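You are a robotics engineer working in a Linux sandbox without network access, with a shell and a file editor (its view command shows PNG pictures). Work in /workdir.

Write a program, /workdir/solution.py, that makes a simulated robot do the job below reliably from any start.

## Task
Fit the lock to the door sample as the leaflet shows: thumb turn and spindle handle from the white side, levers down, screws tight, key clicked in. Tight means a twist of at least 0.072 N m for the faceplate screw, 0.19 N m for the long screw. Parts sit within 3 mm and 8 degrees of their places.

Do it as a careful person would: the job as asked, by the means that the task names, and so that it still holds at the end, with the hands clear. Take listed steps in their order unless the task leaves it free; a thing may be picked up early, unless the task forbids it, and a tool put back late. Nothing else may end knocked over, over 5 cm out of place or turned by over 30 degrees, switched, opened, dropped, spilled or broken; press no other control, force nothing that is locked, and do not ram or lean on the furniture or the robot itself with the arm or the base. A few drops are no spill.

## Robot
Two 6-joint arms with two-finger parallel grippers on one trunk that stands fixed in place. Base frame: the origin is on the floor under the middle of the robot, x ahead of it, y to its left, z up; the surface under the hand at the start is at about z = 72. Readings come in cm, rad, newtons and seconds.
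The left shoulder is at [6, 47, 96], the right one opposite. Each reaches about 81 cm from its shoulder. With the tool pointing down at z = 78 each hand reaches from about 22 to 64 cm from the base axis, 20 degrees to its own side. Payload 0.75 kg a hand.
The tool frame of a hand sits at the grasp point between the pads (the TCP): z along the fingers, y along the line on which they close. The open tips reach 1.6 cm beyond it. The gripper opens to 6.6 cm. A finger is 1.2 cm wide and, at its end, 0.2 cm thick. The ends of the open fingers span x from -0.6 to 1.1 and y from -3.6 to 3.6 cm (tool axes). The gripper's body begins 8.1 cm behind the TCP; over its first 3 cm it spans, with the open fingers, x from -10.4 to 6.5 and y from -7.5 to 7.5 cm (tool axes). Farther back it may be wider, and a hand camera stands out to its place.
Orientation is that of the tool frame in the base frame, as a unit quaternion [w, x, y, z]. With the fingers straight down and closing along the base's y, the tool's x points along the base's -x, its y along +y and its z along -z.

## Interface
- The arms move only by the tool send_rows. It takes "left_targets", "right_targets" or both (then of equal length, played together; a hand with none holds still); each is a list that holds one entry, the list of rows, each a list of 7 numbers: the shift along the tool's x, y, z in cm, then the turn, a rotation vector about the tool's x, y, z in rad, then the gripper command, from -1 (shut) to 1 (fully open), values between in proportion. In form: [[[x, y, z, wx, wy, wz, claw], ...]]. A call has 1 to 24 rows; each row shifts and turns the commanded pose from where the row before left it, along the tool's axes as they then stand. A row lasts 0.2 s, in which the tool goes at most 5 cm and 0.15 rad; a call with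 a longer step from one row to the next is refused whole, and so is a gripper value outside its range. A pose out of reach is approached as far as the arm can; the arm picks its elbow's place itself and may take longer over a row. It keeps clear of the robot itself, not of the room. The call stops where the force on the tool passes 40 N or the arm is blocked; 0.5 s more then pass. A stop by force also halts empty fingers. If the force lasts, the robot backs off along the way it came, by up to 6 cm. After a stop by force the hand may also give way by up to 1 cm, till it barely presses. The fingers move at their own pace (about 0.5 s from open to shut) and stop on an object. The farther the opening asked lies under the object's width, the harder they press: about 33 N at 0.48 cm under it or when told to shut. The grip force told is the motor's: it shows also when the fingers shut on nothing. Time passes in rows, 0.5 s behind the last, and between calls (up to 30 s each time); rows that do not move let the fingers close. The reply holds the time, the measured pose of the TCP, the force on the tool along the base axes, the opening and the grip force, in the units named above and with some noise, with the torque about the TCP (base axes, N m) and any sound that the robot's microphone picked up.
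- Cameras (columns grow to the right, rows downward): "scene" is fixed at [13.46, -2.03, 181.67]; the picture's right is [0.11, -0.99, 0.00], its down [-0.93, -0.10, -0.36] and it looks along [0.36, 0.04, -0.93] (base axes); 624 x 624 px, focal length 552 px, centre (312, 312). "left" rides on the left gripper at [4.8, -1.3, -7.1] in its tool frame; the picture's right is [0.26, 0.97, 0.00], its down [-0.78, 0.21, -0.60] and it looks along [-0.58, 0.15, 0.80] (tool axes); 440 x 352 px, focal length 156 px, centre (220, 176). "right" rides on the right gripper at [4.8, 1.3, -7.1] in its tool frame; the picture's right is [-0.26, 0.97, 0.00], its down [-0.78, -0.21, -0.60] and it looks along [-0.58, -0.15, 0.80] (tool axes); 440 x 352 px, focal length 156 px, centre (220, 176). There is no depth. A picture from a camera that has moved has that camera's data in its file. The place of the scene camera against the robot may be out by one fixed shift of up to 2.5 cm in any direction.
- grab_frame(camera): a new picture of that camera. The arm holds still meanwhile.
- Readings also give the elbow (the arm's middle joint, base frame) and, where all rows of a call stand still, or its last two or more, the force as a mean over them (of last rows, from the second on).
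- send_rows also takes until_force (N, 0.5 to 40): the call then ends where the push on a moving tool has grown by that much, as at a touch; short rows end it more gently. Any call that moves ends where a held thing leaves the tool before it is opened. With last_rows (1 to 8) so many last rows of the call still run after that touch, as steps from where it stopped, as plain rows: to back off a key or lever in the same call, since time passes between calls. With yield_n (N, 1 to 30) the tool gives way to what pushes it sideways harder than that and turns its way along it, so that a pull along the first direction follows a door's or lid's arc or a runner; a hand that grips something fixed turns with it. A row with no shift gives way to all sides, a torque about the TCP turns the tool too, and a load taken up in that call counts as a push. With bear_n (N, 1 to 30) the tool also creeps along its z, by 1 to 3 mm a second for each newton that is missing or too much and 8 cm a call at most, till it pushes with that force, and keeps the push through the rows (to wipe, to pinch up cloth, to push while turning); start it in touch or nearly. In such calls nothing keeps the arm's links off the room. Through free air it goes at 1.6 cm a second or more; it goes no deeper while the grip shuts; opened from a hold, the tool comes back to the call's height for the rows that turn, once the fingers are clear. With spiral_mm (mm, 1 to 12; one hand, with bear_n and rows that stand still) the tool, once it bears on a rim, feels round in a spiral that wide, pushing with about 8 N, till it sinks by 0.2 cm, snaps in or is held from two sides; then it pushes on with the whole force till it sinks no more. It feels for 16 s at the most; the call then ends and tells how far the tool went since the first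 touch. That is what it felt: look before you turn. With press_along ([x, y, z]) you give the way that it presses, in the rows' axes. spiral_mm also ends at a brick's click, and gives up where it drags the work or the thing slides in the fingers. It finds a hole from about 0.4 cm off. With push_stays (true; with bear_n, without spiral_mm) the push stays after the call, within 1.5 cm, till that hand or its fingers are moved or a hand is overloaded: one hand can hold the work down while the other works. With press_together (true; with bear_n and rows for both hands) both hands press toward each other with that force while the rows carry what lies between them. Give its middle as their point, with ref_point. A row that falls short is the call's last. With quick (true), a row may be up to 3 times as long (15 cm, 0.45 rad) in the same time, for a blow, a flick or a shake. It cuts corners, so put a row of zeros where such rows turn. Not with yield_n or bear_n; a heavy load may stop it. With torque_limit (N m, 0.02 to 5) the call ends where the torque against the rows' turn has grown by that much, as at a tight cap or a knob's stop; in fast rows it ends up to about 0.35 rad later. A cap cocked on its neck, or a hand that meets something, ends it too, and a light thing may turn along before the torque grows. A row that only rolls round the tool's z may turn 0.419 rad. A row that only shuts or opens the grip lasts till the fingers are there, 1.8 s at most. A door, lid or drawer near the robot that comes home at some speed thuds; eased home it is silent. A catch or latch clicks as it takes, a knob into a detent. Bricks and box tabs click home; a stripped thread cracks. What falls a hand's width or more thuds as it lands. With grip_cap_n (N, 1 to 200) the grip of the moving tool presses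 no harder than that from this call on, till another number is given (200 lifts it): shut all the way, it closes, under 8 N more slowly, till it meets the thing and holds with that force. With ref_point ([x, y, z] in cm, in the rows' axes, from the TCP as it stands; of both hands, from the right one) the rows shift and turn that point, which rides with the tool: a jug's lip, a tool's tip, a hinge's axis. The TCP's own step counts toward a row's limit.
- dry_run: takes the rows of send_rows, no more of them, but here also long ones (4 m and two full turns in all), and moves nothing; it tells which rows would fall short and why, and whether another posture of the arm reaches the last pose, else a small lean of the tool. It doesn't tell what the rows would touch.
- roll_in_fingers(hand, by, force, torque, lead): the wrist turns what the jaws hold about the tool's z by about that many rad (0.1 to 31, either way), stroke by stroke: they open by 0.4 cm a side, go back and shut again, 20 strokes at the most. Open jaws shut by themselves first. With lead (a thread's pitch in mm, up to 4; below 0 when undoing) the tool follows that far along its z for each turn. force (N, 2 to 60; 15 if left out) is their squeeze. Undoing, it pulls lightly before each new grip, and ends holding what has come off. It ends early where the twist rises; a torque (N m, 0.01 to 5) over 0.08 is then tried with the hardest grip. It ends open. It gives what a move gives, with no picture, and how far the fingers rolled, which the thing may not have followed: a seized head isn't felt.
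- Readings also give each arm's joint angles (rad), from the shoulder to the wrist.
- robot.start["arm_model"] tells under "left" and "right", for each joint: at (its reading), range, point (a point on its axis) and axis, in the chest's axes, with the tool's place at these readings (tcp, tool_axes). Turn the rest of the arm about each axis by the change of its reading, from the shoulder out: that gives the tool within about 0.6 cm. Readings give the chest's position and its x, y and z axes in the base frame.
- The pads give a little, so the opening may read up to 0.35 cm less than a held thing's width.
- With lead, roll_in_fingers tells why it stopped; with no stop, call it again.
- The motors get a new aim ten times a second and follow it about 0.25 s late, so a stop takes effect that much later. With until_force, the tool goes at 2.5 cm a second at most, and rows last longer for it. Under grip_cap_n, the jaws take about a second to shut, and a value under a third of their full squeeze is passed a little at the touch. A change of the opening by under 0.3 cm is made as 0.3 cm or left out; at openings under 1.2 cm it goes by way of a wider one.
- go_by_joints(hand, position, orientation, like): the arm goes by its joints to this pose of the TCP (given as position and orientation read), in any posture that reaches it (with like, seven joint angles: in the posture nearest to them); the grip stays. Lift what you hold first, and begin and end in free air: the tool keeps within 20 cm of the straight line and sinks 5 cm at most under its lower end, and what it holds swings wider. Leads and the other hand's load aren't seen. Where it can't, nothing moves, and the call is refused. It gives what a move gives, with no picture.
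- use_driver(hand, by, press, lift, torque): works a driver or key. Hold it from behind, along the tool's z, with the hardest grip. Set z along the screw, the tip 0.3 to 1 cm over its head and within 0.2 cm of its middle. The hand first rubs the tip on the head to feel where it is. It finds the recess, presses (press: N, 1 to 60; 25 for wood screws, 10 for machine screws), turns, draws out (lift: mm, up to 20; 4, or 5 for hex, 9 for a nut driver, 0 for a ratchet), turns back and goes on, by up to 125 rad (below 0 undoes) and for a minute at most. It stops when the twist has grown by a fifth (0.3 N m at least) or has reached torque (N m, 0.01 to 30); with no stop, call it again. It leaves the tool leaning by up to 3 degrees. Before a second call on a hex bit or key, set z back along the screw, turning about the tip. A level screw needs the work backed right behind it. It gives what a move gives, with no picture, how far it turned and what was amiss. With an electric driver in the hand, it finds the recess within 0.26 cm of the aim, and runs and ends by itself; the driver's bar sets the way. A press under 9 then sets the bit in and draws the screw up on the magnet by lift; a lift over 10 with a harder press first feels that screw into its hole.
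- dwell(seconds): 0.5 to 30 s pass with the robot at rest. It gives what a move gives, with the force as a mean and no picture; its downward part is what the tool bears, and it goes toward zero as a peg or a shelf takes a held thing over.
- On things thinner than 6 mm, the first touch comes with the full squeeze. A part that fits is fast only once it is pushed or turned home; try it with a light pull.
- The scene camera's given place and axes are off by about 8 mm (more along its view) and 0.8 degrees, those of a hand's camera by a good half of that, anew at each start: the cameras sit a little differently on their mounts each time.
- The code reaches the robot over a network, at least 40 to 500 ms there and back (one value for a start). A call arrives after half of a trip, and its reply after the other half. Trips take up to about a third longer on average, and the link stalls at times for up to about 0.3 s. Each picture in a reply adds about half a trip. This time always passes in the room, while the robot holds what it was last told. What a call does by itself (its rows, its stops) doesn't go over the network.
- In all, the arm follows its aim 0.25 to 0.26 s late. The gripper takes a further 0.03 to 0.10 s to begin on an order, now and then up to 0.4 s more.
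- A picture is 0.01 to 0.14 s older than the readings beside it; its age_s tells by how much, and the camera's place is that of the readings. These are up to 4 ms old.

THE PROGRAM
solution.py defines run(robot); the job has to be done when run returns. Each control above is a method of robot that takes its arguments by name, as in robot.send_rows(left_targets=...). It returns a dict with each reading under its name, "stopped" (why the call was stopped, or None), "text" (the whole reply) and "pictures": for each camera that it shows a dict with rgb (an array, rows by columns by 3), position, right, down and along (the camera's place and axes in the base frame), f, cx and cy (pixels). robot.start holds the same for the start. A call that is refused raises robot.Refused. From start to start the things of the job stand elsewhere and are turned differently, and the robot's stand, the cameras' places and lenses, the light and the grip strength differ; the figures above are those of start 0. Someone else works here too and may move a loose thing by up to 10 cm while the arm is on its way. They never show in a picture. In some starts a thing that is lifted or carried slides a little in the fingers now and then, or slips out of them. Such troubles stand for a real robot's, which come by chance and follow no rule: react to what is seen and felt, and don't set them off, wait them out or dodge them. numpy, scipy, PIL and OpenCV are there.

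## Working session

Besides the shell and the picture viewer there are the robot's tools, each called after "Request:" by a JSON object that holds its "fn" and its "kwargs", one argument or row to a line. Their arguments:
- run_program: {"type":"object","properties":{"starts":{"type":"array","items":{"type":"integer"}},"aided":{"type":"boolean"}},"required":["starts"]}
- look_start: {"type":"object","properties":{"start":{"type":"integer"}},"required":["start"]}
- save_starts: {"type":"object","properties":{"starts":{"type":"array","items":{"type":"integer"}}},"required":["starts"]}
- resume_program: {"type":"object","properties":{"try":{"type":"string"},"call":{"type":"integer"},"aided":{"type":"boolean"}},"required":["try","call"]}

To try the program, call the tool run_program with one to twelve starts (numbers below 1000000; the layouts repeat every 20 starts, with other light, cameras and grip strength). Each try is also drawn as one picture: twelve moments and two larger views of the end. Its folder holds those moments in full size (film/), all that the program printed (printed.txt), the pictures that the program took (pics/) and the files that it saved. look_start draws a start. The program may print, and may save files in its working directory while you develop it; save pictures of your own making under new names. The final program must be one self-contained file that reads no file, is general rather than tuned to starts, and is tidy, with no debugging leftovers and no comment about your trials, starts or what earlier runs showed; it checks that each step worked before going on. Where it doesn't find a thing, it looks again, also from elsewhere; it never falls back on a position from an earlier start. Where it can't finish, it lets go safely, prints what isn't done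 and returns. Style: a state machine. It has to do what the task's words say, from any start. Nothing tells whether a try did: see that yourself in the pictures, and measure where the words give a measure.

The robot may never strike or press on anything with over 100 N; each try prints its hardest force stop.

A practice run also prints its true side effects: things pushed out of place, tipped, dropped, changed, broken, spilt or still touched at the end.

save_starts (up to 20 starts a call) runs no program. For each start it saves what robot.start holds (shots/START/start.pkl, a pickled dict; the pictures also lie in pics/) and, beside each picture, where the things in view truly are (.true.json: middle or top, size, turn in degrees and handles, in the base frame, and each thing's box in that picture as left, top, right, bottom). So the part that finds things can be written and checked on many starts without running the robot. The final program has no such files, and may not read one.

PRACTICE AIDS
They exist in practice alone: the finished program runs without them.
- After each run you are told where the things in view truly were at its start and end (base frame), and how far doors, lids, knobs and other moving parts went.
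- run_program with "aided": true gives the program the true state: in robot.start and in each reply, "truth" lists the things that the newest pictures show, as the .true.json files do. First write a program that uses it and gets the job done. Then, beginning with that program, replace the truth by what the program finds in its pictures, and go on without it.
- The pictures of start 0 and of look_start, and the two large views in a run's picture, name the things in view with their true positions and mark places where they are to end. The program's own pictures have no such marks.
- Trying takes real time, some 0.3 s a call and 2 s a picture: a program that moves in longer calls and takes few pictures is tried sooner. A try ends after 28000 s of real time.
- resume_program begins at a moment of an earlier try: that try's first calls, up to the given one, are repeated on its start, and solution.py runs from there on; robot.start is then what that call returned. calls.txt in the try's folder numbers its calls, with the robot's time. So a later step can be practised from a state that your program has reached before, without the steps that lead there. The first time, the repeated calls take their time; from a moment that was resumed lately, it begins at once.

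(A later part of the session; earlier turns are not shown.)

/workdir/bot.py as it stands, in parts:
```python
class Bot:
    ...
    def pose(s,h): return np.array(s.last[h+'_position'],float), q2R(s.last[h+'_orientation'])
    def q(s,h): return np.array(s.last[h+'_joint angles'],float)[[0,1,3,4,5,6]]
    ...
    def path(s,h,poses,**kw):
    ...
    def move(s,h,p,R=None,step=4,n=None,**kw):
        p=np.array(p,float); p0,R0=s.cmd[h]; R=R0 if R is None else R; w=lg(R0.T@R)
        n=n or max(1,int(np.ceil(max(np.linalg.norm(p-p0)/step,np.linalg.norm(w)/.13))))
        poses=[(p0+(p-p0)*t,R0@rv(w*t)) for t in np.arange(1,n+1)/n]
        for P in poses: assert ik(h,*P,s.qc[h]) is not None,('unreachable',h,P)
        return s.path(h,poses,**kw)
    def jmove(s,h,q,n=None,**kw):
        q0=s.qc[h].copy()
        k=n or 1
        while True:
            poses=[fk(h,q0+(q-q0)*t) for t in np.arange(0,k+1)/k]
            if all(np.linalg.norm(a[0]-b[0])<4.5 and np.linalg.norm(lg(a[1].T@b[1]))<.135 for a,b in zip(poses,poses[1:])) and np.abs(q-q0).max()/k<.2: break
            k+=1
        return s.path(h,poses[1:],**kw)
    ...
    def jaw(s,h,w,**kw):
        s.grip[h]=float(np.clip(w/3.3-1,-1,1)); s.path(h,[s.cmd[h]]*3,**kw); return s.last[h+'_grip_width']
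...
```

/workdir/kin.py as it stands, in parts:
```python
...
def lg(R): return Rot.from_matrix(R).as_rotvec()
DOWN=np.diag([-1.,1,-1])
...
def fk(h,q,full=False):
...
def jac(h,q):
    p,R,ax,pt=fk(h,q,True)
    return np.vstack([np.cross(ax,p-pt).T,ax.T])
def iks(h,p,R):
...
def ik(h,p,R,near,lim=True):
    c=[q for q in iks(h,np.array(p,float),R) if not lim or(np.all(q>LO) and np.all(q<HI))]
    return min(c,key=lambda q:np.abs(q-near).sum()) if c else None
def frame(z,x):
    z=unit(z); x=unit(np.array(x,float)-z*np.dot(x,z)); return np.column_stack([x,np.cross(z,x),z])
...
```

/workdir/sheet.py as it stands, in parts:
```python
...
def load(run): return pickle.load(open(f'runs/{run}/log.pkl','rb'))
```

View /workdir/v/a.png

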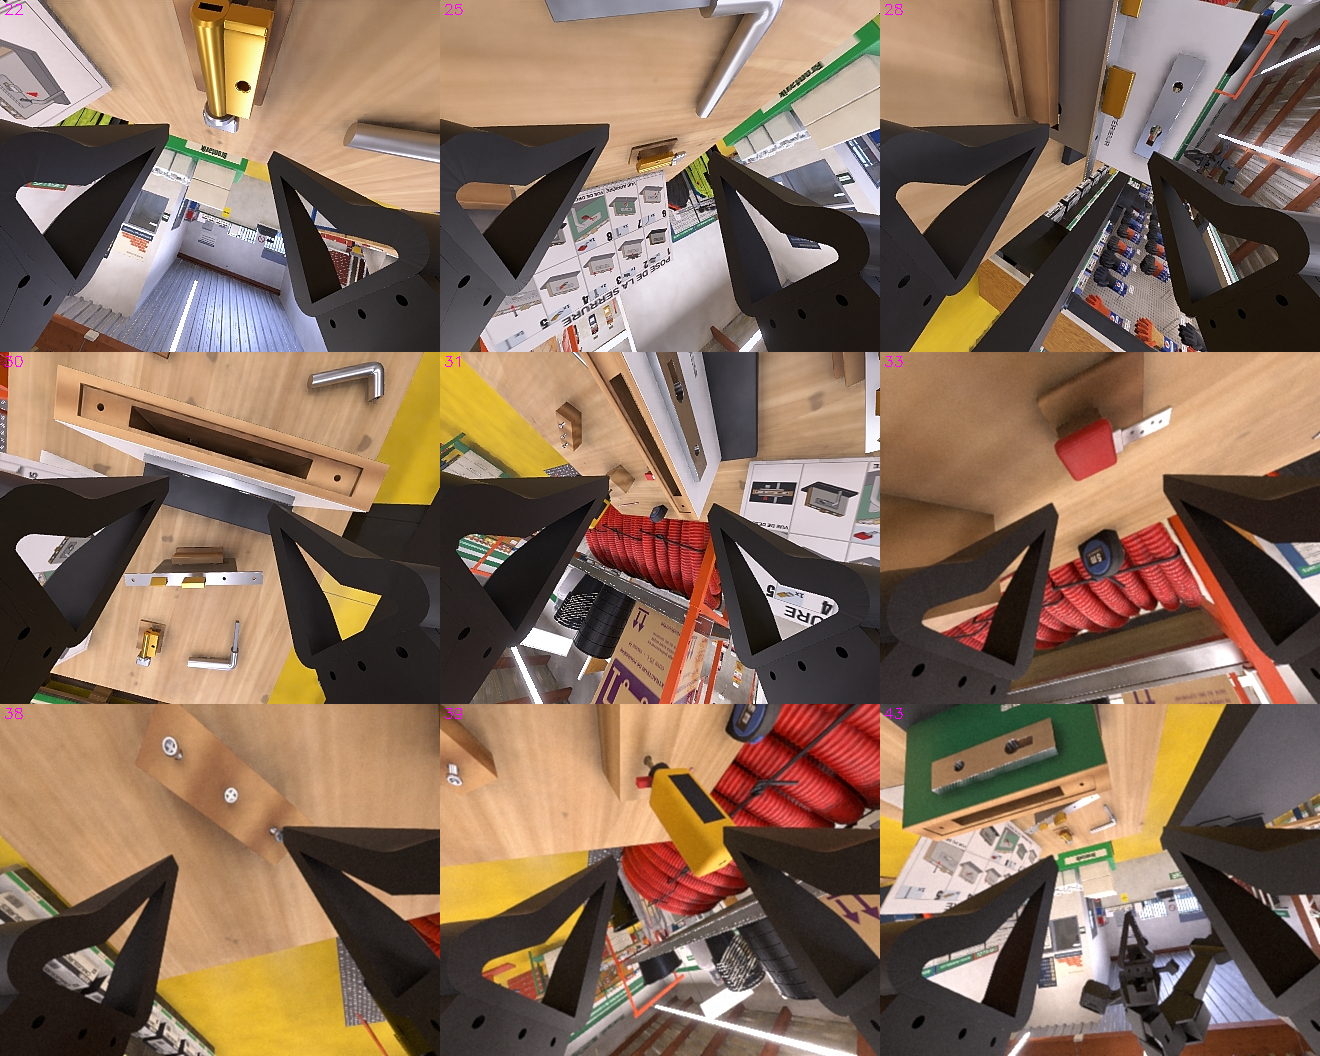

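```bash
cd /workdir && head -c 900 runs/008_start0/calls.txt && cat > main.py <<'EOF'
def run(robot):
    b=Bot(robot); b.verbose=False; h='right'; L=[]
    def rec(tag):
        r=b.last; L.append(dict(tag=tag,qc=b.qc[h].copy(),cmd=b.cmd[h],pose=b.pose(h),q=b.q(h),F=np.r_[r[h+'_contact_force'],r[h+'_ft_torque']],t=r['clock'],stopped=r['stopped'],text=r['text']))
    def quat(R): x=Rot.from_matrix(R).as_quat(); return [float(x[3]),*map(float,x[:3])]
    def gbj(q):
        p,R=fk(h,q); p=p.round(2)
        b.last=robot.go_by_joints(hand=h,position=list(map(float,p)),orientation=quat(R),like=[float(x) for x in np.insert(q,2,0)])
        b.cmd[h]=(p,R); b.qc[h]=q.copy(); rec('gbj'); print(b.last['text'][:300]); print('gbj lag',(q-b.q(h))*1000, b.last['clock'])
    def still(): b.path(h,[b.cmd[h]]*3)
    def step(q): P=fk(h,q); b.path(h,[P,P,P])
    try:
        still(); rec('start')
        for k in range(6):
            b.last=robot.send_rows(right_targets=[[[0,0,0,0,0,.0004,1]]*24]); rec('tiny'); print(b.q(h))
        qa=ik(h,[42,-18,106],frame([.6,.8,-.2],[0,0,1]),b.qc[h],False); print(iks(h,np.array([42,-18,106]),frame([.6,.8,-.2],[0,0,1])))
        q0=ik(h,[36,-22,104],DOWN,b.qc[h])
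        gbj(q0); still(); rec('still')
        for s,n in((1,14),(-1,28),(1,28),(-1,14)):
            for k in range(n): step(b.qc[h]+s*np.array([1,2,2,2,2,2])*1e-3); rec('sweep')
        gbj(qa); still(); rec('still')
        for s,n in((1,14),(-1,28),(1,28),(-1,14)):
            for k in range(n): step(b.qc[h]+s*np.array([1,2,2,2,2,2])*1e-3); rec('sweep2')
        q1=ik(h,[36,-58,84],DOWN,q0); gbj(ik(h,[36,-58,100],DOWN,q0)); b.jaw(h,0); b.jmove(h,q1); still(); rec('above')
        b.move(h,[36,-58,77]); still(); rec('above')
        p,R=b.cmd[h]; b.path(h,[(p-[0,0,.25*(k+1)],R) for k in range(24)],until_force=4); rec('touch'); print(b.last['text'][:600])
        still(); rec('after touch')
        b.last=robot.send_rows(right_targets=[[[0,0,0,0,0,0,-1]]*8],bear_n=10); rec('bear'); print(b.last['text'][:600])
        still(); rec('after bear')
        b.last=robot.send_rows(right_targets=[[[0,0,0,0,0,0,-1]]*8],bear_n=10,push_stays=True); rec('bear stays'); print(b.last['text'][:600])
        still(); rec('after stays')
        for k in range(8):
            p,R=b.cmd[h]; b.path(h,[(p-[0,0,.3],R)]*3); rec('press')
        rng=np.random.default_rng(0); qm=b.qc[h].copy()
        for k in range(30): step(qm+rng.normal(size=6)*[.004,.004,.004,.02,.01,.02]); rec('wiggle')
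        b.move(h,b.cmd[h][0]+[0,0,12]); still(); rec('up')
    finally: pickle.dump(L,open('log.pkl','wb'))
EOF
cat kin.py bot.py main.py > solution.py
```

```text
1 2.0 s send_rows
2 4.0 s send_rows
3 4.0 s grab_frame
4 4.2 s grab_frame
5 4.3 s grab_frame
6 5.5 s send_rows
7 5.6 s grab_frame
8 7.2 s send_rows
9 7.3 s grab_frame
10 8.5 s send_rows
11 8.6 s grab_frame
12 9.8 s send_rows
13 9.9 s grab_frame
14 11.5 s send_rows
15 11.6 s grab_frame
16 12.8 s send_rows
17 12.9 s grab_frame
18 15.3 s send_rows
19 16.7 s send_rows
20 17.9 s send_rows
21 18.0 s grab_frame
22 19.5 s send_rows
23 19.6 s grab_frame
24 21.0 s send_rows
25 21.1 s grab_frame
26 22.7 s send_rows
27 22.8 s grab_frame
28 24.2 s send_rows
29 24.3 s grab_frame
30 25.8 s send_rows
31 25.8 s grab_frame
32 27.5 s send_rows
33 29.0 s send_rows
34 31.4 s send_rows
35 32.8 s send_rows
36 34.0 s send_rows
37 34.0 s grab_frame
38 35.5 s send_rows
39 35.6 s grab_frame
40 37.0 s send_rows
41 37.1 s grab_frame
42 38.3 s send_rows
43 38.4 s grab_frame
44 39.8 s send_rows
45 39.9 s grab_frame
46
```

Request:
{"fn": "run_program", "kwargs": {
  "starts": [0]
}}

```text
start 0: the program ran to its end; ended at 308 s after 231 calls; force stops 2, the hardest at 44 N; side effects: none; picture: runs/009_start0/film.png
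truly, at the start (base frame, cm): mortise lock middle [51.9, 18.2, 77.5], turned -72.0 degrees; lock cylinder middle [58.0, 41.4, 74.5], turned -154.0 degrees; spindle handle middle [43.4, 37.2, 72.9], turned 12.0 degrees; socket handle middle [35.9, -19.5, 72.9], turned 26.0 degrees; door key middle [68.4, -18.6, 74.4], turned -98.0 degrees; door sample middle [52.0, 0.0, 81.2], turned -90.0 degrees; lock holder middle [51.9, 18.2, 74.0], turned -72.0 degrees; screw stand middle [49.0, -37.5, 74.2], turned -57.0 degrees; electric cross screwdriver middle [68.3, -35.5, 87.9], turned -77.0 degrees
truly, at the end (base frame, cm): mortise lock middle [51.9, 18.2, 77.5], turned -72.0 degrees; lock cylinder middle [58.0, 41.4, 74.5], turned -154.0 degrees; spindle handle middle [43.4, 37.2, 72.9], turned 12.0 degrees; socket handle middle [35.9, -19.5, 72.9], turned 26.0 degrees; door key middle [68.4, -18.6, 74.4], turned -98.0 degrees; faceplate screw middle [49.0, -37.5, 76.8], turned -57.0 degrees; screw stand middle [49.0, -37.5, 74.2], turned -57.0 degrees; door sample middle [52.0, 0.0, 81.2], turned -90.0 degrees; lock holder middle [51.9, 18.2, 74.0], turned -72.0 degrees; way bar (green end pushed in: it drives in; red: o middle [67.8, -35.6, 82.8], slid to 0.5 (shut -0.5, open 0.5); electric cross screwdriver middle [68.3, -35.5, 87.9], turned -77.0 degrees; tool block middle [68.4, -35.5, 75.5], turned -77.0 degrees
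truly, parts that move: way bar (green end pushed in: it drives in; red: o slides from -5 (shut) to 5 (open) mm: 5 at the start, 5 to 5 on the way, 5 at the end
stopped in row 16 (right hand): the force on the tool changed by as much as was asked; the commanded pose now lies on the row's line, as far along as the tool got
clock: 252.9
left_position: [32.51, 13.84, 102.67]
left_orientation: [-0.005, 0.002, 1.0, 0.006]
left_contact_force: [-1.3, 2.7, -1.2]
left_ft_torque: [-0.05, -0.1, 0.06]
left_grip_width: 6.6
left_grip_force: 0.1
left_joint angles: [0.897, 0.236, 0.0, 1.374, 0.0, 1.55, 0.894]
left_elbow: [14.01, 36.99, 123.8]
right_position: [35.84, -57.99, 73.59]
right_orientation: [-0.003, 0.0, 1.0, 0.0]
right_contact_force: [0.6, -0.3, 4.3]
right_ft_torque: [-0.03, -0.11, -0.06]
right_grip_width: 0.0
right_grip_force: 25.8
right_joint angles: [-0.351, 0.454, 0.0, 2.224, -0.007, 0.473, -0.346]
right_elbow: [
clock: 256.2
left_position: [32.51, 13.84, 102.67]
left_orientation: [-0.005, 0.002, 1.0, 0.006]
left_contact_force: [-1.8, 2.2, -1.5]
left_mean force: [-1.73, 1.92, -1.57]
left_ft_torque: [-0.08, -0.13, 0.02]
left_grip_width: 6.6
left_grip_force: 0.0
left_joint angles: [0.897, 0.236, 0.0, 1.374, 0.0, 1.55, 0.894]
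left_elbow: [14.01, 36.99, 123.8]
right_position: [35.85, -58.0, 73.58]
right_orientation: [-0.003, -0.001, 1.0, 0.001]
right_contact_force: [-0.5, -0.3, 10.8]
right_mean force: [-1.97, 0.66, 13.44]
right_ft_torque: [-0.04, -0.05, 0.05]
right_grip_width: 0.0
right_grip_force: 25.6
ri
clock: 259.6
left_position: [32.51, 13.84, 102.67]
left_orientation: [-0.005, 0.002, 1.0, 0.006]
left_contact_force: [-2.1, 1.9, -1.6]
left_mean force: [-1.71, 1.9, -1.68]
left_ft_torque: [-0.1, -0.14, 0.01]
left_grip_width: 6.6
left_grip_force: 0.1
left_joint angles: [0.897, 0.236, 0.0, 1.374, 0.0, 1.55, 0.894]
left_elbow: [14.01, 36.99, 123.8]
right_position: [35.85, -58.0, 73.57]
right_orientation: [-0.003, -0.001, 1.0, 0.001]
right_contact_force: [-2.7, 0.5, 12.4]
right_mean force: [-2.03, 0.37, 12.84]
right_still pressing with: 10
right_ft_torque: [-0.02, 0.04, 0.06]
right_grip_width: 0.0
right to [ 35.835 -57.99   72.69 ] err [0.025 0.14  0.93 ] [0.  0.1 0.3] F [-1.3, 1.4, 1.8] w 0.0 t 264.2 stopped in row 3 (right hand): the force on the tool passed its limit at 44 N (the readings are from after the stop); the commanded pose is now the measured one
right to [ 35.85 -57.85  72.42] err [ 0.04 -0.08  1.18] [-0.1 -0.1  0. ] F [-2.5, 1.1, 7.0] w 0.0 t 268.8 stopped in row 3 (right hand): the force on the tool passed its limit at 42 N (the readings are from after the stop); the commanded pose is now the measured one
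```

```bash
cd /workdir && head -c 1500 runs/009_start0/printed.txt | cut -c1-200 | grep -v "^left\|^right" ; grep -n "gbj lag" runs/009_start0/printed.txt; cat > t11.py <<'EOF'
from kin import *
L=pickle.load(open('runs/009_start0/log.pkl','rb')); h='right'
def qq(l):
    q=l['q'].copy()
    p,R=l['pose']; J=jac(h,q); P,RR=fk(h,q); e=np.r_[p-P,lg(R@RR.T)]
    W=np.r_[[1/.004]*3,[1/.0006]*3]; A=np.vstack([J*W[:,None],np.eye(6)/.0005]); return q+np.linalg.lstsq(A,np.r_[e*W,np.zeros(6)],rcond=None)[0]
for l in L:
    l['qq']=qq(l); J=jac(h,l['qq']).copy(); J[:3]/=100; l['tau']=-J.T@l['F']; l['lag']=l['qc']-l['qq']
if __name__=='__main__':
  for tag in('sweep','sweep2'):
    S=[l for l in L if l['tag']==tag]; q0=S[0]['qq']; c0=S[0]['qc']; print(tag,q0)
    for l in S[:72:(1 if tag=='sweep' else 2)]: print('%4d'%round((l['qc']-c0)[1]*1e3),((l['qq']-q0)*1e3).round(1),(l['lag']*1e3).round(0),l['tau'].round(2))
EOF
python3 t11.py
```

```text
[0.899 0.243 1.295 0.003 1.623 0.899]
[0.899 0.243 1.295 0.003 1.623 0.904]
[0.899 0.243 1.295 0.003 1.623 0.915]
[0.899 0.243 1.295 0.003 1.623 0.922]
[0.899 0.243 1.295 0.003 1.623 0.934]
[0.899 0.243 1.295 0.003 1.623 0.939]
[array([ 0.503, -0.111,  2.266,  2.255,  0.549,  0.719]), array([ 0.503, -0.111,  2.266, -0.886, -0.549, -2.422])]
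clock: 34.5
gbj lag [ -0.262 -29.178   4.208   0.     -4.437  -3.262] 34.5
clock: 138.8
gbj lag [ -0.418 -23.635   2.218  16.176  -1.402  -8.704] 138.8
clock: 242.9
gbj lag [ -2.445 -21.169 -11.711  -3.      1.473  -2.445] 242.9
17:gbj lag [ -0.262 -29.178   4.208   0.     -4.437  -3.262] 34.5
27:gbj lag [ -0.418 -23.635   2.218  16.176  -1.402  -8.704] 138.8
37:gbj lag [ -2.445 -21.169 -11.711  -3.      1.473  -2.445] 242.9
sweep [0.695 0.133 1.509 0.003 1.532 0.696]
   0 [0. 0. 0. 0. 0. 0.] [  1. -27.   1.  -1.  -1.   1.] [-0.02  0.12  2.13  0.05  1.64  0.01]
   2 [ 0.3 -0.4  7.4  0.2 -1.7  0.9] [  2. -24.  -5.   1.   3.   2.] [-0.04 -0.02  2.39  0.    1.58 -0.02]
   4 [ 0.2  0.2 10.   2.9 -0.7  0.8] [  3. -23.  -5.   0.   4.   4.] [-0.25 -0.15  2.02 -0.07  1.5  -0.02]
   6 [ 3.7 -0.4 10.9  2.4  0.9  4.6] [  1. -20.  -4.   3.   4.   2.] [ 0.34 -0.04  1.24  0.1   1.   -0.02]
   8 [ 4.  -0.2 10.7  2.4  7.2  4.8] [  1. -18.  -2.   5.  -0.   4.] [0.02 0.11 0.54 0.1  0.5  0.01]
  10 [ 5.4 -0.5 11.8  2.1  6.6  6.5] [  1. -16.  -1.   7.   2.   4.] [0.2  0.35 1.11 0.17 0.73 0.01]
  13 [ 5.4 -0.7 11.3  7.2 11.5 14.4] [  2. -14.   1.   4.  -1.  -1.] [-0.17 -0.02  0.4  -0.01  0.43  0.02]
  15 [ 6.4 -0.6 15.1 12.5 11.1 15.9] [  2. -12.  -0.   1.   1.  -1.] [0.16 0.31 0.64 0.18 0.46 0.02]
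  17 [ 7.1  0.3 18.4 12.7 12.8 16.2] [  3. -10.  -2.   2.   2.   1.] [0.11 0.54 1.25 0.14 0.45 0.  ]
  19 [ 7.1 -0.5 20.  17.9 11.5 16. ] [ 4. -8. -1. -1.  5.  3.] [ 0.2   0.76  1.42  0.13  0.71 -0.01]
  21 [11.  -0.4 22.3 17.5 14.1 20. ] [ 1. -6. -1.  2.  4.  1.] [-0.2   0.9   1.39 -0.09  0.54 -0.01]
  22 [10.8 -0.9 26.8 18.5 14.6 19.8] [ 2. -3. -3.  3.  6.  3.] [-0.22  0.83  1.55 -0.12  0.73  0.  ]
  24 [12.4  1.7 26.2 21.2 20.6 21.1] [ 1. -4. -0.  2.  1.  4.] [-0.22  0.84  0.7  -0.06  0.19 -0.  ]
  26 [13.8  1.3 34.6 20.9 20.6 21.6] [ 1. -2. -6.  4.  3.  5.] [-0.09  0.83  1.11 -0.01  0.24  0.01]
  24 [13.6  2.6 34.1 20.8 22.7 21.5] [ 0. -5. -8.  2. -1.  3.] [ 0.07 -0.12 -1.21  0.1  -0.63 -0.04]
  22 [13.4  2.6 34.8 21.2 23.2 21.4] [ -1.  -7. -11.  -0.  -3.   2.] [ 0.1  -0.15 -0.76 -0.03 -0.57 -0.04]
  21 [13.4  2.6 34.8 21.2 23.2 21.4] [ -2.  -9. -14.  -2.  -5.  -0.] [-0.04 -0.78 -1.99 -0.03 -0.89  0.02]
  19 [11.3  2.7 31.2 20.6 21.3 20. ] [ -1. -11. -12.  -3.  -5.  -1.] [-0.18 -0.72 -1.77 -0.06 -0.85 -0.  ]
  17 [11.   3.  30.9 20.5 21.1 19.9] [ -1. -13. -14.  -5.  -7.  -3.] [ 0.03 -0.92 -1.5   0.05 -0.7  -0.02]
  15 [10.7  3.  31.2 17.6 15.8 19.8] [ -2. -15. -16.  -4.  -3.  -5.] [-0.04 -0.65 -1.1  -0.07 -0.62  0.01]
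  12 [ 8.9  3.  28.2 13.2 13.3 11.5] [ -2. -17. -15.  -2.  -3.   1.] [ 0.04 -0.98 -1.16 -0.04 -0.47  0.  ]
  10 [ 8.7  2.5 25.6  9.4 13.3 10.6] [ -2. -19. -15.  -0.  -5.  -0.] [-0.06 -1.18 -1.43 -0.07 -0.51  0.01]
   8 [ 5.2  3.1 22.5  9.   8.8  6.3] [ -0. -21. -14.  -2.  -2.   2.] [-0.05 -0.69 -0.6   0.02 -0.15 -0.02]
   6 [ 5.3  3.2 17.7  6.3  8.9  6.4] [ -1. -24. -11.  -1.  -4.   0.] [-0.1  -1.11 -1.34 -0.11 -0.36 -0.01]
   4 [ 5.3  2.8 15.5  3.   8.3  6.5] [ -2. -25. -11.   0.  -5.  -2.] [ 0.18 -1.04 -1.12  0.01 -0.25 -0.03]
   2 [ 1.7  2.6 14.7  2.2  5.9  1.8] [  0. -27. -12.  -1.  -5.   1.] [ 0.36 -1.44 -0.83  0.23  0.16 -0.01]
   0 [ 1.7  0.1 15.4  2.3 -0.4  2.6] [ -1. -27. -14.  -3.  -1.  -2.] [-0.08 -0.78  0.42 -0.1   0.59  0.01]
  -2 [ 1.6 -0.4 10.8  2.4 -0.1  2.6] [ -2. -28. -12.  -5.  -3.  -4.] [-0.14 -1.51 -1.03 -0.09  0.28  0.  ]
  -4 [ 1.  -1.8  9.9 -5.  -1.3  1.7] [ -2. -29. -13.   0.  -4.  -5.] [-0.15 -1.33 -1.   -0.12 -0.04  0.01]
  -6 [ 1.  -4.9  9.9 -4.9 -2.6  0.5] [ -3. -28. -15.  -2.  -4.  -6.] [ 0.06 -0.97 -0.42 -0.08  0.09 -0.05]
  -8 [-1.2 -6.   7.2 -4.9 -4.7 -3. ] [ -2. -29. -14.  -4.  -4.  -5.] [-0.16 -1.63 -1.22 -0.12 -0.06 -0.01]
 -10 [ -1.8  -7.7   3.9  -5.3  -4.8 -13. ] [ -2. -29. -13.  -6.  -6.   3.] [ 0.09 -1.37 -0.65  0.02  0.19 -0.01]
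 -12 [ -3.6 -15.5   2.8  -9.2 -13.5 -14.2] [ -1. -24. -14.  -4.   1.   2.] [-0.11 -0.44  1.22 -0.11  0.97 -0.03]
 -14 [ -6.5 -15.5   1.9  -9.5 -14.1 -16.6] [  1. -26. -15.  -5.  -1.   3.] [ 0.15 -1.15 -0.67 -0.01  0.25 -0.04]
 -16 [ -5.6 -16.6   1.  -16.6 -13.7 -16. ] [ -1. -27. -16.  -0.  -3.   0.] [ 0.14 -1.33 -0.3  -0.03  0.46 -0.05]
 -19 [ -6.1 -18.7  -0.3 -16.8 -14.5 -16.3] [ -2. -27. -16.  -2.  -4.  -1.] [-0.38 -1.21 -0.33 -0.26  0.26  0.  ]
 -21 [ -7.1 -18.9  -3.7 -16.6 -14.9 -16.7] [ -2. -28. -15.  -4.  -6.  -3.] [-0.12 -1.67 -0.94 -0.12  0.09  0.01]
 -23 [ -8.8 -20.2 -12.3 -17.3 -15.  -18.6] [ -1. -29.  -8.  -5.  -8.  -3.] [ 0.26 -1.85 -1.28  0.09  0.06 -0.  ]
 -25 [ -9.3 -20.8 -12.8 -24.4 -15.8 -18.6] [ -1. -31. -10.  -0.  -9.  -5.] [-0.15 -1.34 -0.8  -0.13  0.06  0.  ]
 -26 [ -8.8 -24.  -13.1 -24.5 -18.4 -18.5] [ -3. -29. -12.  -2.  -8.  -7.] [-0.06 -1.21 -0.55 -0.15  0.19 -0.03]
 -28 [-13.8 -25.7 -15.8 -23.6 -21.8 -32.9] [  1. -29. -11.  -5.  -7.   5.] [-0.33 -1.38 -0.89 -0.19  0.03 -0.01]
 -30 [-14.5 -27.3 -17.5 -24.2 -26.2 -33.1] [  1. -30. -11.  -7.  -5.   4.] [ 0.11 -1.58 -0.79 -0.02  0.24 -0.01]
 -28 [-14.4 -28.3 -17.5 -26.9 -26.5 -33. ] [  2. -27.  -9.  -2.  -2.   6.] [-0.02 -1.06  0.02 -0.08  0.53 -0.01]
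 -26 [-14.2 -28.3 -17.5 -27.4 -26.4 -23.5] [  2. -25.  -7.   1.  -0.  -2.] [-0.07 -1.12 -0.19 -0.11  0.55  0.01]
 -25 [-13.9 -28.2 -17.6 -27.5 -26.5 -22.2] [  3. -23.  -5.   3.   2.  -1.] [-0.5  -0.4   1.44 -0.22  1.22  0.05]
 -23 [-14.  -28.  -14.9 -24.1 -26.1 -21.5] [  4. -21.  -5.   1.   3.  -0.] [ 0.32 -0.04  1.93  0.28  1.36  0.01]
 -21 [ -9.  -28.5 -14.3 -24.4 -25.6 -15.4] [  0. -19.  -4.   4.   5.  -4.] [0.09 0.23 1.53 0.   1.16 0.  ]
 -19 [ -9.1 -28.4 -14.2 -24.6 -22.1 -15.4] [  2. -17.  -2.   6.   3.  -2.] [-0.07  0.26  1.55  0.08  1.06  0.  ]
 -17 [ -8.6 -28.3 -14.1 -20.1 -13.8 -15.3] [  2. -15.   0.   3.  -3.  -0.] [ 0.36 -0.04  0.62  0.27  0.63 -0.01]
 -15 [ -8.2 -27.8 -10.9 -19.5 -13.6 -15.1] [  3. -14.  -1.   5.  -1.   2.] [0.06 0.51 1.42 0.09 0.66 0.  ]
 -13 [ -5.4 -28.4  -7.2 -19.5 -13.2 -11.4] [  1. -11.  -3.   7.   0.  -0.] [0.26 0.73 1.57 0.16 0.63 0.  ]
 -10 [ -5.4 -28.   -6.8 -13.4 -10.1 -12.3] [ 2. -9. -1.  3. -1.  3.] [0.13 0.52 0.56 0.13 0.26 0.02]
  -8 [ -5.2 -28.1  -5.3  -8.2  -9.6 -12.3] [ 2. -7. -1. -1.  0.  5.] [ 0.24  1.13  1.44  0.19  0.51 -0.01]
  -6 [ -2.9 -27.8  -2.   -8.3  -6.9 -10.2] [ 1. -5. -2.  1. -0.  5.] [ 0.05  0.81  0.2   0.01 -0.11 -0.01]
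  -4 [ -1.3 -28.2   1.8  -8.1  -6.2  -8.4] [ 0. -3. -4.  3.  1.  5.] [0.22 1.09 1.24 0.13 0.2  0.03]
  -2 [ -0.1 -25.3   4.   -3.6  -7.   -2.6] [ 0. -4. -5.  1.  4.  1.] [ 0.08  0.93  0.35  0.02 -0.11 -0.  ]
   0 [ -0.2 -24.7   5.   -3.5  -5.8  -3.4] [ 1. -2. -4.  3.  4.  4.] [0.11 1.09 1.02 0.05 0.2  0.03]
   2 [ -0.1 -20.4   6.   -0.5  -1.4  -2.6] [ 2. -4. -3.  2.  2.  5.] [0.26 0.78 0.47 0.21 0.03 0.01]
   4 [  1.1 -19.5  10.2  -0.8  -1.   -3. ] [ 2. -3. -5.  4.  4.  8.] [0.04 1.26 1.41 0.1  0.24 0.01]
   6 [  5.8 -18.   10.3  -0.8   0.3  10.5] [-2. -2. -3.  6.  4. -4.] [-0.12  0.81  0.93 -0.05  0.28  0.03]
   8 [  5.5 -13.4  10.8   2.3   6.4  10.3] [-0. -5. -2.  5.  0. -2.] [-0.34  0.96  0.5  -0.15 -0.08 -0.01]
  11 [  5.9 -14.1  16.3   7.2   6.3  11.2] [ 1. -2. -5.  2.  2. -0.] [-0.06  0.69  0.36  0.04 -0.14  0.02]
  13 [  6.5 -11.3  16.    6.6   6.   12.7] [ 1. -3. -3.  5.  4.  0.] [-0.12  0.78  0.36 -0.1  -0.06  0.01]
  15 [ 6.6 -7.  15.7  8.5 13.3 12.6] [ 2. -5. -0.  5. -1.  2.] [-0.19  0.89  0.74 -0.03  0.17  0.02]
  17 [ 9.5 -6.6 20.3  9.8 12.7 14.4] [ 0. -3. -3.  5.  1.  3.] [0.13 0.79 1.   0.11 0.12 0.01]
  19 [ 9.8 -4.7 20.3 14.  12.7 16.4] [ 1. -3. -1.  3.  3.  3.] [ 0.79  0.97  0.45  0.41 -0.12  0.  ]
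  21 [10.4 -1.9 21.3 16.3 16.6 16.6] [ 1. -4.  0.  3.  1.  4.] [ 0.09  1.22  0.95  0.06  0.11 -0.04]
  22 [10.6 -2.  30.5 18.  15.5 16.6] [ 2. -2. -6.  3.  4.  6.] [0.49 0.83 1.26 0.3  0.29 0.03]
  24 [10.3 -0.5 31.1 22.7 17.6 17.6] [ 3. -2. -5.  0.  4.  7.] [ 0.15  0.16 -0.09  0.1   0.03 -0.02]
  26 [12.6  0.6 32.7 22.7 19.7 19.7] [ 2. -1. -4.  2.  3.  7.] [ 0.05  1.05  1.16  0.03  0.25 -0.  ]
  24 [12.6  1.7 32.7 22.6 21.3 19.7] [ 1. -4. -6.  0.  0.  5.] [-0.09  0.46 -0.57 -0.03 -0.52  0.05]
  22 [12.2  2.6 32.9 22.3 21.7 19.5] [ 1. -7. -9. -1. -2.  3.] [ 0.43  0.09 -0.14  0.14 -0.33 -0.01]
sweep2 [ 0.503 -0.088  2.267  2.255  0.548  0.72 ]
   0 [0. 0. 0. 0. 0. 0.] [  1. -20.   1.   2.   3.   2.] [ 0.4  -0.33  1.37 -0.21  0.02  0.06]
   4 [-0.2 -0.1  5.6  8.7  1.6  1.5] [  3. -16.  -1.  -3.   5.   5.] [ 0.6  -0.25  0.98 -0.18  0.26  0.06]
   8 [ 0.7 -0.1 11.3  8.8  9.2  6.9] [  4. -12.  -3.   1.   1.   4.] [ 0.19 -0.22  1.1  -0.16  0.13  0.04]
  13 [ 5.3  0.  14.7  3.2 14.1 21.4] [ 1. -7. -3. 10.  0. -7.] [-0.17  0.04  0.54 -0.07 -0.    0.  ]
  17 [ 6.3 -0.3 16.  10.  13.7 22.7] [ 3. -3. -0.  8.  4. -4.] [ 0.25  1.25  1.23 -0.19 -0.34  0.02]
  20 [ 9.9  2.9 20.7 10.  19.3 28.1] [ 1. -3. -1. 11.  3. -5.] [-0.46  1.02  1.08 -0.16 -0.38 -0.05]
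  24 [11.3  6.3 24.7 21.  19.  25. ] [ 2. -2. -0.  4.  7.  2.] [ 0.08  1.7   1.59 -0.18 -0.51  0.06]
  24 [14.7  7.1 25.4 27.7 19.4 24.7] [-2. -3. -1. -2.  6.  2.] [-0.06  1.23  1.16 -0.2  -0.46 -0.01]
  20 [14.8  7.  25.6 20.9 15.9 20.6] [-4. -7. -5.  1.  6.  2.] [-0.1   0.01 -0.18  0.11 -0.12  0.05]
  17 [ 8.   7.4 25.3 11.9 21.  17.8] [  1. -11.  -9.   6.  -3.   0.] [-0.06 -0.3  -0.58  0.09  0.17 -0.01]
  12 [ 8.3  7.4 25.1 19.3 17.1  8.8] [ -2. -15. -13.  -6.  -3.   6.] [ 0.   -1.12 -1.34  0.19  0.29 -0.03]
   8 [ 7.8  7.2 24.9 19.6 11.2 -2. ] [ -3. -19. -16. -10.  -1.  12.] [ 0.37 -1.52 -1.3   0.19  0.49  0.04]
   4 [ 4.1  7.1 18.8  1.7 10.3  6.4] [ -2. -23. -14.   4.  -4.  -0.] [ 0.48 -2.16 -1.87  0.19  0.7  -0.03]
   0 [ 3.   1.1 14.9  2.2 -1.7 -2.1] [ -3. -21. -13.  -0.   4.   4.] [ 0.2  -2.05 -1.43  0.13  0.53 -0.05]
  -4 [  1.2  -2.3  12.3  14.1  -1.7 -17.3] [ -3. -22. -15. -16.   0.  15.] [ 0.49 -1.68 -0.67  0.1   0.53  0.06]
  -9 [ 1.1 -5.7  8.5 -4.3 -8.9 -5.3] [ -5. -23. -15.  -1.   4.  -1.] [ 0.21 -2.33 -1.71  0.18  0.63 -0.04]
 -13 [ -8.4  -8.6   4.1 -23.3  -5.5   4.2] [  3. -24. -14.  13.  -4. -14.] [-0.37 -2.65 -1.92  0.31  0.61 -0.05]
 -17 [ -6.9 -12.6   1.6  -0.  -16.9 -28.3] [ -1. -24. -16. -15.   4.  15.] [ 0.25 -1.64 -1.15  0.18  0.68  0.04]
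 -21 [ -7.  -19.6  -0.3 -11.  -20.8 -26.1] [ -3. -21. -18.  -8.   4.   9.] [-0.02 -2.17 -1.77  0.24  0.53 -0.03]
 -25 [ -9.1 -21.3  -7.8 -27.9 -22.6 -19.1] [ -3. -24. -14.   5.   1.  -2.] [ 0.29 -1.81 -1.62  0.15  0.6  -0.05]
 -29 [-11.8 -26.2 -12.4 -30.8 -25.9 -22.8] [ -2. -23. -14.   4.   1.  -2.] [-0.46 -1.7  -1.23  0.22  0.36 -0.03]
 -29 [-14.  -29.6 -14.2 -34.8 -26.  -22.8] [  0. -19. -12.   8.   1.  -2.] [ 0.53 -1.63 -1.06  0.15  0.59  0.06]
 -25 [-14.1 -29.5 -14.2 -26.2 -24.7 -16.4] [  2. -15.  -8.   4.   4.  -5.] [ 0.54 -0.64 -0.08 -0.01  0.41  0.05]
 -21 [-13.1 -29.6 -13.3 -21.1 -17.2 -17.4] [  3. -11.  -5.   2.   0.   0.] [-0.32 -0.58  0.08 -0.02  0.16 -0.04]
 -16 [ -6.9 -29.5 -11.2  -4.5 -16.1 -28.6] [ -1.  -7.  -3. -10.   3.  15.] [ 0.55  0.74  1.53 -0.23 -0.22  0.07]
 -12 [ -6.7 -29.8 -10.1 -19.2 -15.8  -3.3] [ 1. -3. -0.  9.  7. -6.] [-0.11  1.18  1.41 -0.13 -0.31  0.07]
  -8 [ -4.8 -25.8  -4.9 -14.   -6.2  -5.2] [ 1. -3. -1.  8.  1. -1.] [ 0.03  0.86  1.06 -0.24 -0.19 -0.06]
  -4 [ -4.5 -21.3   1.3   2.6  -0.1  -8.9] [ 3. -3. -4. -4. -1.  6.] [ 0.17  1.08  1.12 -0.16 -0.18  0.03]
   0 [ -4.2 -15.6   5.1   4.9   5.6  -5.3] [ 5. -4. -4. -3. -3.  7.] [-0.49  1.19  1.4  -0.1  -0.57  0.04]
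   4 [  3.  -12.9   6.7  -3.7   5.5  12. ] [-1. -3. -2. 10.  1. -6.] [-0.36  1.03  0.93 -0.17 -0.35 -0.07]
   9 [ 3.9 -8.4  7.8  6.5  4.7 10.3] [ 0. -3.  1.  3.  6. -0.] [-0.23  1.72  1.57 -0.17 -0.52  0.04]
  13 [ 3.3 -6.1 13.7 10.4 11.1 13.9] [ 3. -1. -1.  3.  3.  0.] [-0.14  1.2   1.17 -0.17 -0.33 -0.02]
  17 [ 7.8  2.5 17.4 17.6 20.9 12.5] [ 1. -6. -1.  0. -3.  6.] [ 0.47  0.95  1.04 -0.28 -0.13 -0.03]
  21 [ 7.8  4.6 19.6 19.1 21.3 23. ] [ 3. -4.  1.  2.  1. -1.] [-0.19  0.92  0.73 -0.14 -0.45 -0.04]
  24 [12.3  8.3 25.1 31.3 21.3 17.9] [ 1. -4. -1. -6.  5.  9.] [ 0.52  1.53  1.67 -0.29 -0.39  0.05]
  24 [11.8 10.7 26.8 17.2 26.5 31. ] [ 1. -7. -2.  8. -1. -4.] [-0.17  0.68  0.93 -0.2  -0.27 -0.07]
```

```bash
cd /workdir && cat > t12.py <<'EOF'
from t11 import *
S=[l for l in L if l['tag']=='sweep2']
for l in S[:24]: print(((l['qc']-S[0]['qc'])*1e3).round(0),((l['q']-S[0]['q'])*1e3).round(0),((l['pose'][0]-S[0]['pose'][0])).round(2),(lg(l['pose'][1]@S[0]['pose'][1].T)*1e3).round(0))
i=[l['tag'] for l in L].index('above')
for l in L[i:]: print('%-10s'%l['tag'],l['cmd'][0].round(2),l['pose'][0],(l['lag']*1e3).round(0),l['F'][:3],l['tau'].round(1),bool(l['stopped']))
EOF
python3 t12.py
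```

```text
[0. 0. 0. 0. 0. 0.] [0. 0. 0. 0. 0. 0.] [0. 0. 0.] [0. 0. 0.]
[1. 2. 2. 2. 2. 2.] [0. 0. 4. 7. 2. 2.] [-0.05 -0.06 -0.12] [ 6.  6. -5.]
[2. 4. 4. 4. 4. 4.] [0. 0. 6. 9. 2. 2.] [-0.05 -0.08 -0.15] [ 5.  8. -5.]
[3. 6. 5. 5. 6. 6.] [ 1.  0. 11.  7.  7.  9.] [-0.21 -0.04 -0.27] [11. 16. -3.]
[4. 8. 7. 7. 8. 9.] [ 1.  0. 11.  9.  9.  7.] [-0.25 -0.03 -0.28] [12. 15.  0.]
[ 5. 11.  9.  9. 10. 11.] [ 7.  0. 14. 17.  7.  2.] [-0.4   0.13 -0.35] [12. 17.  2.]
[ 6. 13. 11. 11. 12. 13.] [ 5.  0. 14.  3. 14. 21.] [-0.53  0.17 -0.39] [18. 27.  7.]
[ 7. 15. 13. 13. 14. 15.] [ 5.  0. 14.  7. 14. 19.] [-0.51  0.16 -0.35] [20. 26.  5.]
[ 8. 17. 15. 15. 15. 17.] [ 7.  0. 16. 10. 14. 23.] [-0.53  0.16 -0.39] [22. 30.  4.]
[ 9. 19. 17. 17. 17. 19.] [10.  1. 20. 21. 14. 18.] [-0.6   0.21 -0.52] [26. 35.  3.]
[10. 20. 19. 19. 19. 21.] [10.  3. 21. 10. 19. 28.] [-0.75  0.31 -0.65] [26. 40. 11.]
[11. 22. 21. 21. 21. 23.] [10.  5. 21. 14. 19. 26.] [-0.72  0.33 -0.75] [27. 43.  7.]
[12. 24. 23. 23. 23. 25.] [10.  7. 25. 21. 19. 25.] [-0.76  0.29 -0.9 ] [27. 49.  4.]
[13. 26. 25. 25. 25. 27.] [15.  7. 25. 28. 19. 25.] [-0.82  0.38 -0.91] [32. 51.  6.]
[12. 24. 23. 23. 23. 25.] [15.  7. 25. 28. 19. 25.] [-0.82  0.38 -0.92] [32. 51.  6.]
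[12. 22. 21. 22. 21. 23.] [15.  7. 25. 24. 17. 26.] [-0.83  0.37 -0.97] [29. 51.  3.]
[11. 20. 19. 20. 19. 21.] [15.  7. 25. 21. 16. 21.] [-0.85  0.37 -1.02] [22. 46.  7.]
[10. 19. 17. 18. 17. 18.] [14.  7. 25. 12. 16. 26.] [-0.86  0.34 -1.07] [20. 49. 10.]
[ 8. 17. 15. 16. 15. 16.] [ 8.  7. 25. 12. 21. 18.] [-0.75  0.22 -1.01] [18. 40. 10.]
[ 7. 14. 13. 14. 13. 14.] [ 8.  7. 25. 23. 21.  5.] [-0.67  0.16 -0.92] [18. 33.  7.]
[ 6. 12. 11. 11. 12. 13.] [ 8.  7. 25. 19. 17.  9.] [-0.67  0.17 -1.01] [16. 35.  4.]
[ 5. 10.  9.  9. 10. 11.] [ 8.  7. 25. 12. 16. 11.] [-0.72  0.19 -1.06] [10. 36.  8.]
[4. 8. 8. 7. 8. 8.] [ 8.  7. 25. 19. 11. -2.] [-0.6   0.09 -1.08] [ 7. 29.  2.]
[3. 6. 6. 6. 6. 6.] [ 8.  7. 23. 17. 11. -2.] [-0.56  0.1  -1.01] [ 5. 28.  4.]
above      [ 36. -58.  84.] [ 35.96 -58.01  83.91] [ 0. -5.  4.  1. -6. -1.] [ 1.8 -0.3  3.7] [-0.1  1.2  1.3 -0.   0.2  0. ] False
above      [ 36. -58.  77.] [ 36.05 -58.07  76.86] [ 1. -9.  8.  2. -6. -0.] [ 1.5 -0.2  3.6] [-0.1  1.2  1.  -0.   0.1  0. ] False
touch      [ 35.84 -57.99  73.59] [ 35.84 -57.99  73.59] [ 0.  2. -1. -1.  0. -0.] [ 0.6 -0.3  4.3] [ 0.1  1.6  1.  -0.   0.2 -0.1] True
after touch [ 35.84 -57.99  73.59] [ 35.84 -57.99  73.6 ] [ 1. -1.  2. -3. -4.  5.] [1.7 0.2 1.9] [-0.3  1.1  1.1 -0.   0.5  0.1] False
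bear       [ 35.84 -57.99  73.59] [ 35.85 -58.    73.58] [ 1. -1.  2. -3. -1.  6.] [-0.5 -0.3 10.8] [ 0.1  3.4  1.3  0.1 -0.   0. ] False
after bear [ 35.84 -57.99  73.59] [ 35.84 -58.    73.58] [ 1. -1.  1. -3. -1.  6.] [-1.3  0.5 11.6] [-0.   3.4  0.9  0.  -0.3  0. ] False
bear stays [ 35.84 -57.99  73.59] [ 35.85 -58.    73.57] [ 1. -1.  2. -3. -1.  6.] [-2.7  0.5 12.4] [ 0.1  3.3  0.4  0.1 -0.6  0.1] False
after stays [ 35.84 -57.99  73.59] [ 35.85 -58.    73.57] [ 1. -1.  2. -3. -1.  6.] [-2.7  0.5 12.6] [ 0.1  3.3  0.3  0.1 -0.7  0. ] False
press      [ 35.84 -57.99  73.29] [ 35.85 -58.02  73.56] [  1.   8.   1.  -3. -10.   6.] [-4.5  1.7 20.2] [-0.1  5.1  0.2  0.1 -1.3  0.1] False
press      [ 35.84 -57.99  72.99] [ 35.87 -58.02  73.53] [  1.  17.   0.  -3. -17.   6.] [-7.8  4.2 31.6] [-0.4  7.7 -0.3 -0.1 -2.2  0.1] False
press      [ 35.86 -57.85  73.62] [ 35.86 -57.85  73.62] [-1.  2. -1. -1. -1. -0.] [-1.3  1.4  1.8] [-0.2 -0.  -0.8 -0.2 -0.5 -0.1] True
press      [ 35.86 -57.85  73.32] [ 35.89 -57.93  73.59] [ 1.  9. -1.  4. -5. -3.] [-3.7  1.8  9.7] [-0.1  2.  -0.8 -0.1 -1.  -0. ] False
press      [ 35.86 -57.85  73.02] [ 35.9  -57.94  73.57] [  1.  18.  -1.   4. -13.  -3.] [-8.1  2.4 19.6] [ 0.2  4.1 -1.6  0.  -2.  -0. ] False
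press      [ 35.85 -57.85  72.72] [ 35.91 -57.96  73.55] [  1.  27.  -3.   4. -20.  -3.] [-12.    4.9  30.6] [-0.1  6.5 -2.3 -0.1 -2.9 -0.1] False
press      [ 35.89 -57.93  73.6 ] [ 35.89 -57.93  73.6 ] [ 1.  1. -1.  0. -1.  0.] [-2.5  1.1  7. ] [-0.1  1.7 -0.3 -0.  -0.5  0. ] True
press      [ 35.89 -57.93  73.3 ] [ 35.89 -57.93  73.59] [-1.  9. -1.  1. -8. -2.] [-4.8  1.3 10.9] [ 0.1  2.1 -1.1  0.  -1.2 -0. ] False
wiggle     [ 35.9  -57.9   73.28] [ 35.9  -57.94  73.58] [ -0.   9.   1.   4. -11.   1.] [-3.4  0.6 16.2] [ 0.2  4.1  0.3  0.  -1.  -0. ] False
wiggle     [ 36.04 -58.04  73.22] [ 35.91 -57.92  73.57] [ -2.  13.  -5.  -2. -11.  -5.] [-5.4  3.6 18.1] [-0.5  4.  -0.9 -0.1 -1.6  0. ] False
wiggle     [ 36.08 -58.46  73.4 ] [ 35.91 -57.94  73.58] [-13.   8.  -7.  -1. -11.   0.] [-4.8  3.1 16. ] [-0.5  3.5 -0.8 -0.  -1.4  0.1] False
wiggle     [ 36.05 -57.68  73.18] [ 35.91 -57.97  73.57] [  9.  13.  -3.   4. -10.  10.] [-8.7  0.8 19.5] [ 0.6  4.  -1.7  0.4 -2.   0.1] False
wiggle     [ 36.08 -58.05  73.33] [ 35.92 -57.93  73.58] [ -1.  10.  -5.  -2.  -9. -12.] [-7.5  1.8 17.9] [ 0.4  3.9 -1.3 -0.  -1.6 -0.1] False
wiggle     [ 35.88 -57.97  73.33] [ 35.91 -57.96  73.58] [-1.  9. -3.  0. -2.  3.] [-4.9  2.3 15.1] [-0.1  3.6 -0.5 -0.1 -1.  -0. ] False
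wiggle     [ 36.06 -57.8   73.27] [ 35.93 -57.97  73.57] [  7.   9.   0.  -0. -14.  10.] [-5.6  0.5 19.2] [ 0.4  4.6 -0.3  0.2 -1.4  0.1] False
wiggle     [ 35.54 -57.69  73.19] [ 35.93 -57.93  73.59] [ 3. 13. -2. -1. 11. -3.] [-2.4  0.5 14.8] [ 0.2  4.1  0.8 -0.  -0.5 -0. ] False
wiggle     [ 35.72 -57.85  73.11] [ 35.94 -57.93  73.59] [ -0.  15.  -0.   0.  -4. -12.] [-4.   2.1 13.7] [-0.1  3.3 -0.3 -0.2 -0.9 -0.1] False
wiggle     [ 35.99 -58.01  73.23] [ 35.93 -57.98  73.58] [  0.  11.  -0.  -2. -14.   7.] [-6.   2.  14.3] [ 0.1  2.9 -1.3  0.  -1.6 -0. ] False
wiggle     [ 35.57 -57.97  73.36] [ 35.93 -57.96  73.59] [-3.  5.  5. -3. -0. -1.] [-0.8  1.3 10.1] [-0.2  3.   0.9 -0.2 -0.2 -0.1] False
wiggle     [ 35.6  -58.03  73.11] [ 35.96 -57.93  73.6 ] [-5. 15.  0. -8. -3.  0.] [-3.3  3.6 13.1] [-0.7  3.  -0.5 -0.3 -1.1 -0. ] False
wiggle     [ 35.72 -57.98  73.29] [ 35.96 -57.95  73.59] [-2.  7.  5. -4. -9. 11.] [-1.5  0.5 15.1] [-0.   4.2  1.   0.  -0.6  0.1] False
wiggle     [ 35.72 -57.98  73.04] [ 35.96 -57.96  73.58] [ -4.  18.  -2.   4.  -4. -17.] [-4.5  2.4 18.9] [-0.2  4.7 -0.  -0.1 -1.2  0. ] False
wiggle     [ 35.9  -57.87  73.19] [ 35.97 -57.98  73.59] [-0. 13. -1. 11. -7. -2.] [-6.9  1.3 16.4] [ 0.3  3.6 -1.1  0.2 -1.4  0.1] False
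wiggle     [ 35.73 -58.05  73.12] [ 35.97 -57.97  73.59] [-4. 16. -5. -3.  2. -8.] [-5.9  4.  15.6] [-0.5  3.6 -1.  -0.2 -1.2 -0. ] False
wiggle     [ 36.01 -58.22  73.45] [ 35.97 -57.96  73.61] [ -4.   8.  -7. -11.   1.   2.] [-6.   3.2 10.1] [-0.3  1.9 -1.6 -0.2 -1.2 -0.1] False
wiggle     [ 35.88 -58.19  73.39] [ 35.97 -57.98  73.58] [-5.  5.  2. -9. -9. 10.] [-2.3  2.2 10.5] [-0.4  2.4 -0.3 -0.1 -0.9  0. ] False
wiggle     [ 35.87 -58.21  73.28] [ 35.97 -58.02  73.58] [-7. 11. -4.  1. -1.  3.] [-7.3  3.4 13.2] [-0.3  2.6 -1.8  0.  -1.5  0.1] False
wiggle     [ 35.62 -57.6   73.32] [ 35.96 -58.01  73.58] [8. 7. 4. 2. 7. 4.] [-0.1 -1.7 10.3] [ 0.5  3.4  1.6  0.1  0.1 -0. ] False
wiggle     [ 35.79 -58.05  73.19] [ 35.98 -58.02  73.58] [ -2.  13.  -2.  -2.  -1. -11.] [-2.8  2.5 12.4] [-0.3  2.9 -0.2 -0.2 -0.9 -0.1] False
wiggle     [ 36.04 -58.37  73.29] [ 35.99 -58.03  73.58] [-11.  10.  -4.   7. -11.  -4.] [-5.6  3.3 14. ] [-0.4  2.7 -1.4 -0.1 -1.6  0.1] False
wiggle     [ 35.59 -57.58  73.14] [ 35.98 -58.01  73.59] [ 8. 13.  2.  1.  6.  8.] [-3.4 -0.3 11.1] [ 0.3  3.1  0.3  0.3 -0.4  0.1] False
wiggle     [ 35.58 -58.06  73.13] [ 35.99 -58.03  73.57] [-5. 12.  4.  1. -3. -6.] [-1.5  1.8 14.9] [-0.3  4.1  0.8 -0.2 -0.7 -0.1] False
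wiggle     [ 36.41 -58.09  73.44] [ 36.   -58.02  73.56] [  3.   7.  -7.  -2. -11.  -2.] [-7.2  1.9 15.7] [ 0.3  3.2 -1.5  0.  -1.6 -0. ] False
wiggle     [ 35.99 -58.11  73.33] [ 35.99 -58.06  73.56] [ 0.  8. -3. -7. -3. -2.] [-6.1  2.2 14.4] [ 0.1  3.2 -1.  -0.1 -1.2 -0.1] False
wiggle     [ 35.89 -58.35  73.38] [ 36.01 -58.02  73.57] [-11.   7.  -4.   1.   1. -12.] [-6.   3.8 12. ] [-0.4  2.4 -1.5 -0.3 -1.2 -0.1] False
wiggle     [ 35.54 -57.88  73.24] [ 35.99 -58.06  73.57] [-1.  7.  9.  4. -4. -1.] [ 0.3  0.2 11.6] [-0.2  3.5  1.4  0.1 -0.2  0.1] False
wiggle     [ 35.52 -57.57  73.13] [ 36.   -58.03  73.57] [  5.  12.   5.  13.   5. -11.] [-3.6 -0.2 14.8] [ 0.4  4.2  0.7  0.1 -0.5  0. ] False
wiggle     [ 36.61 -57.92  73.4 ] [ 36.01 -58.07  73.56] [  9.   7.  -5.   8. -21.  -9.] [-8.5  2.7 15.2] [ 0.2  2.5 -2.5  0.  -2.1 -0.1] False
up         [ 36.61 -57.92  85.4 ] [ 36.12 -57.71  84.6 ] [ -2. -14. -16.   3.  13.  -6.] [-0.2  0.2 -5. ] [ 0.  -1.5 -1.1 -0.1  0.1 -0. ] False
```

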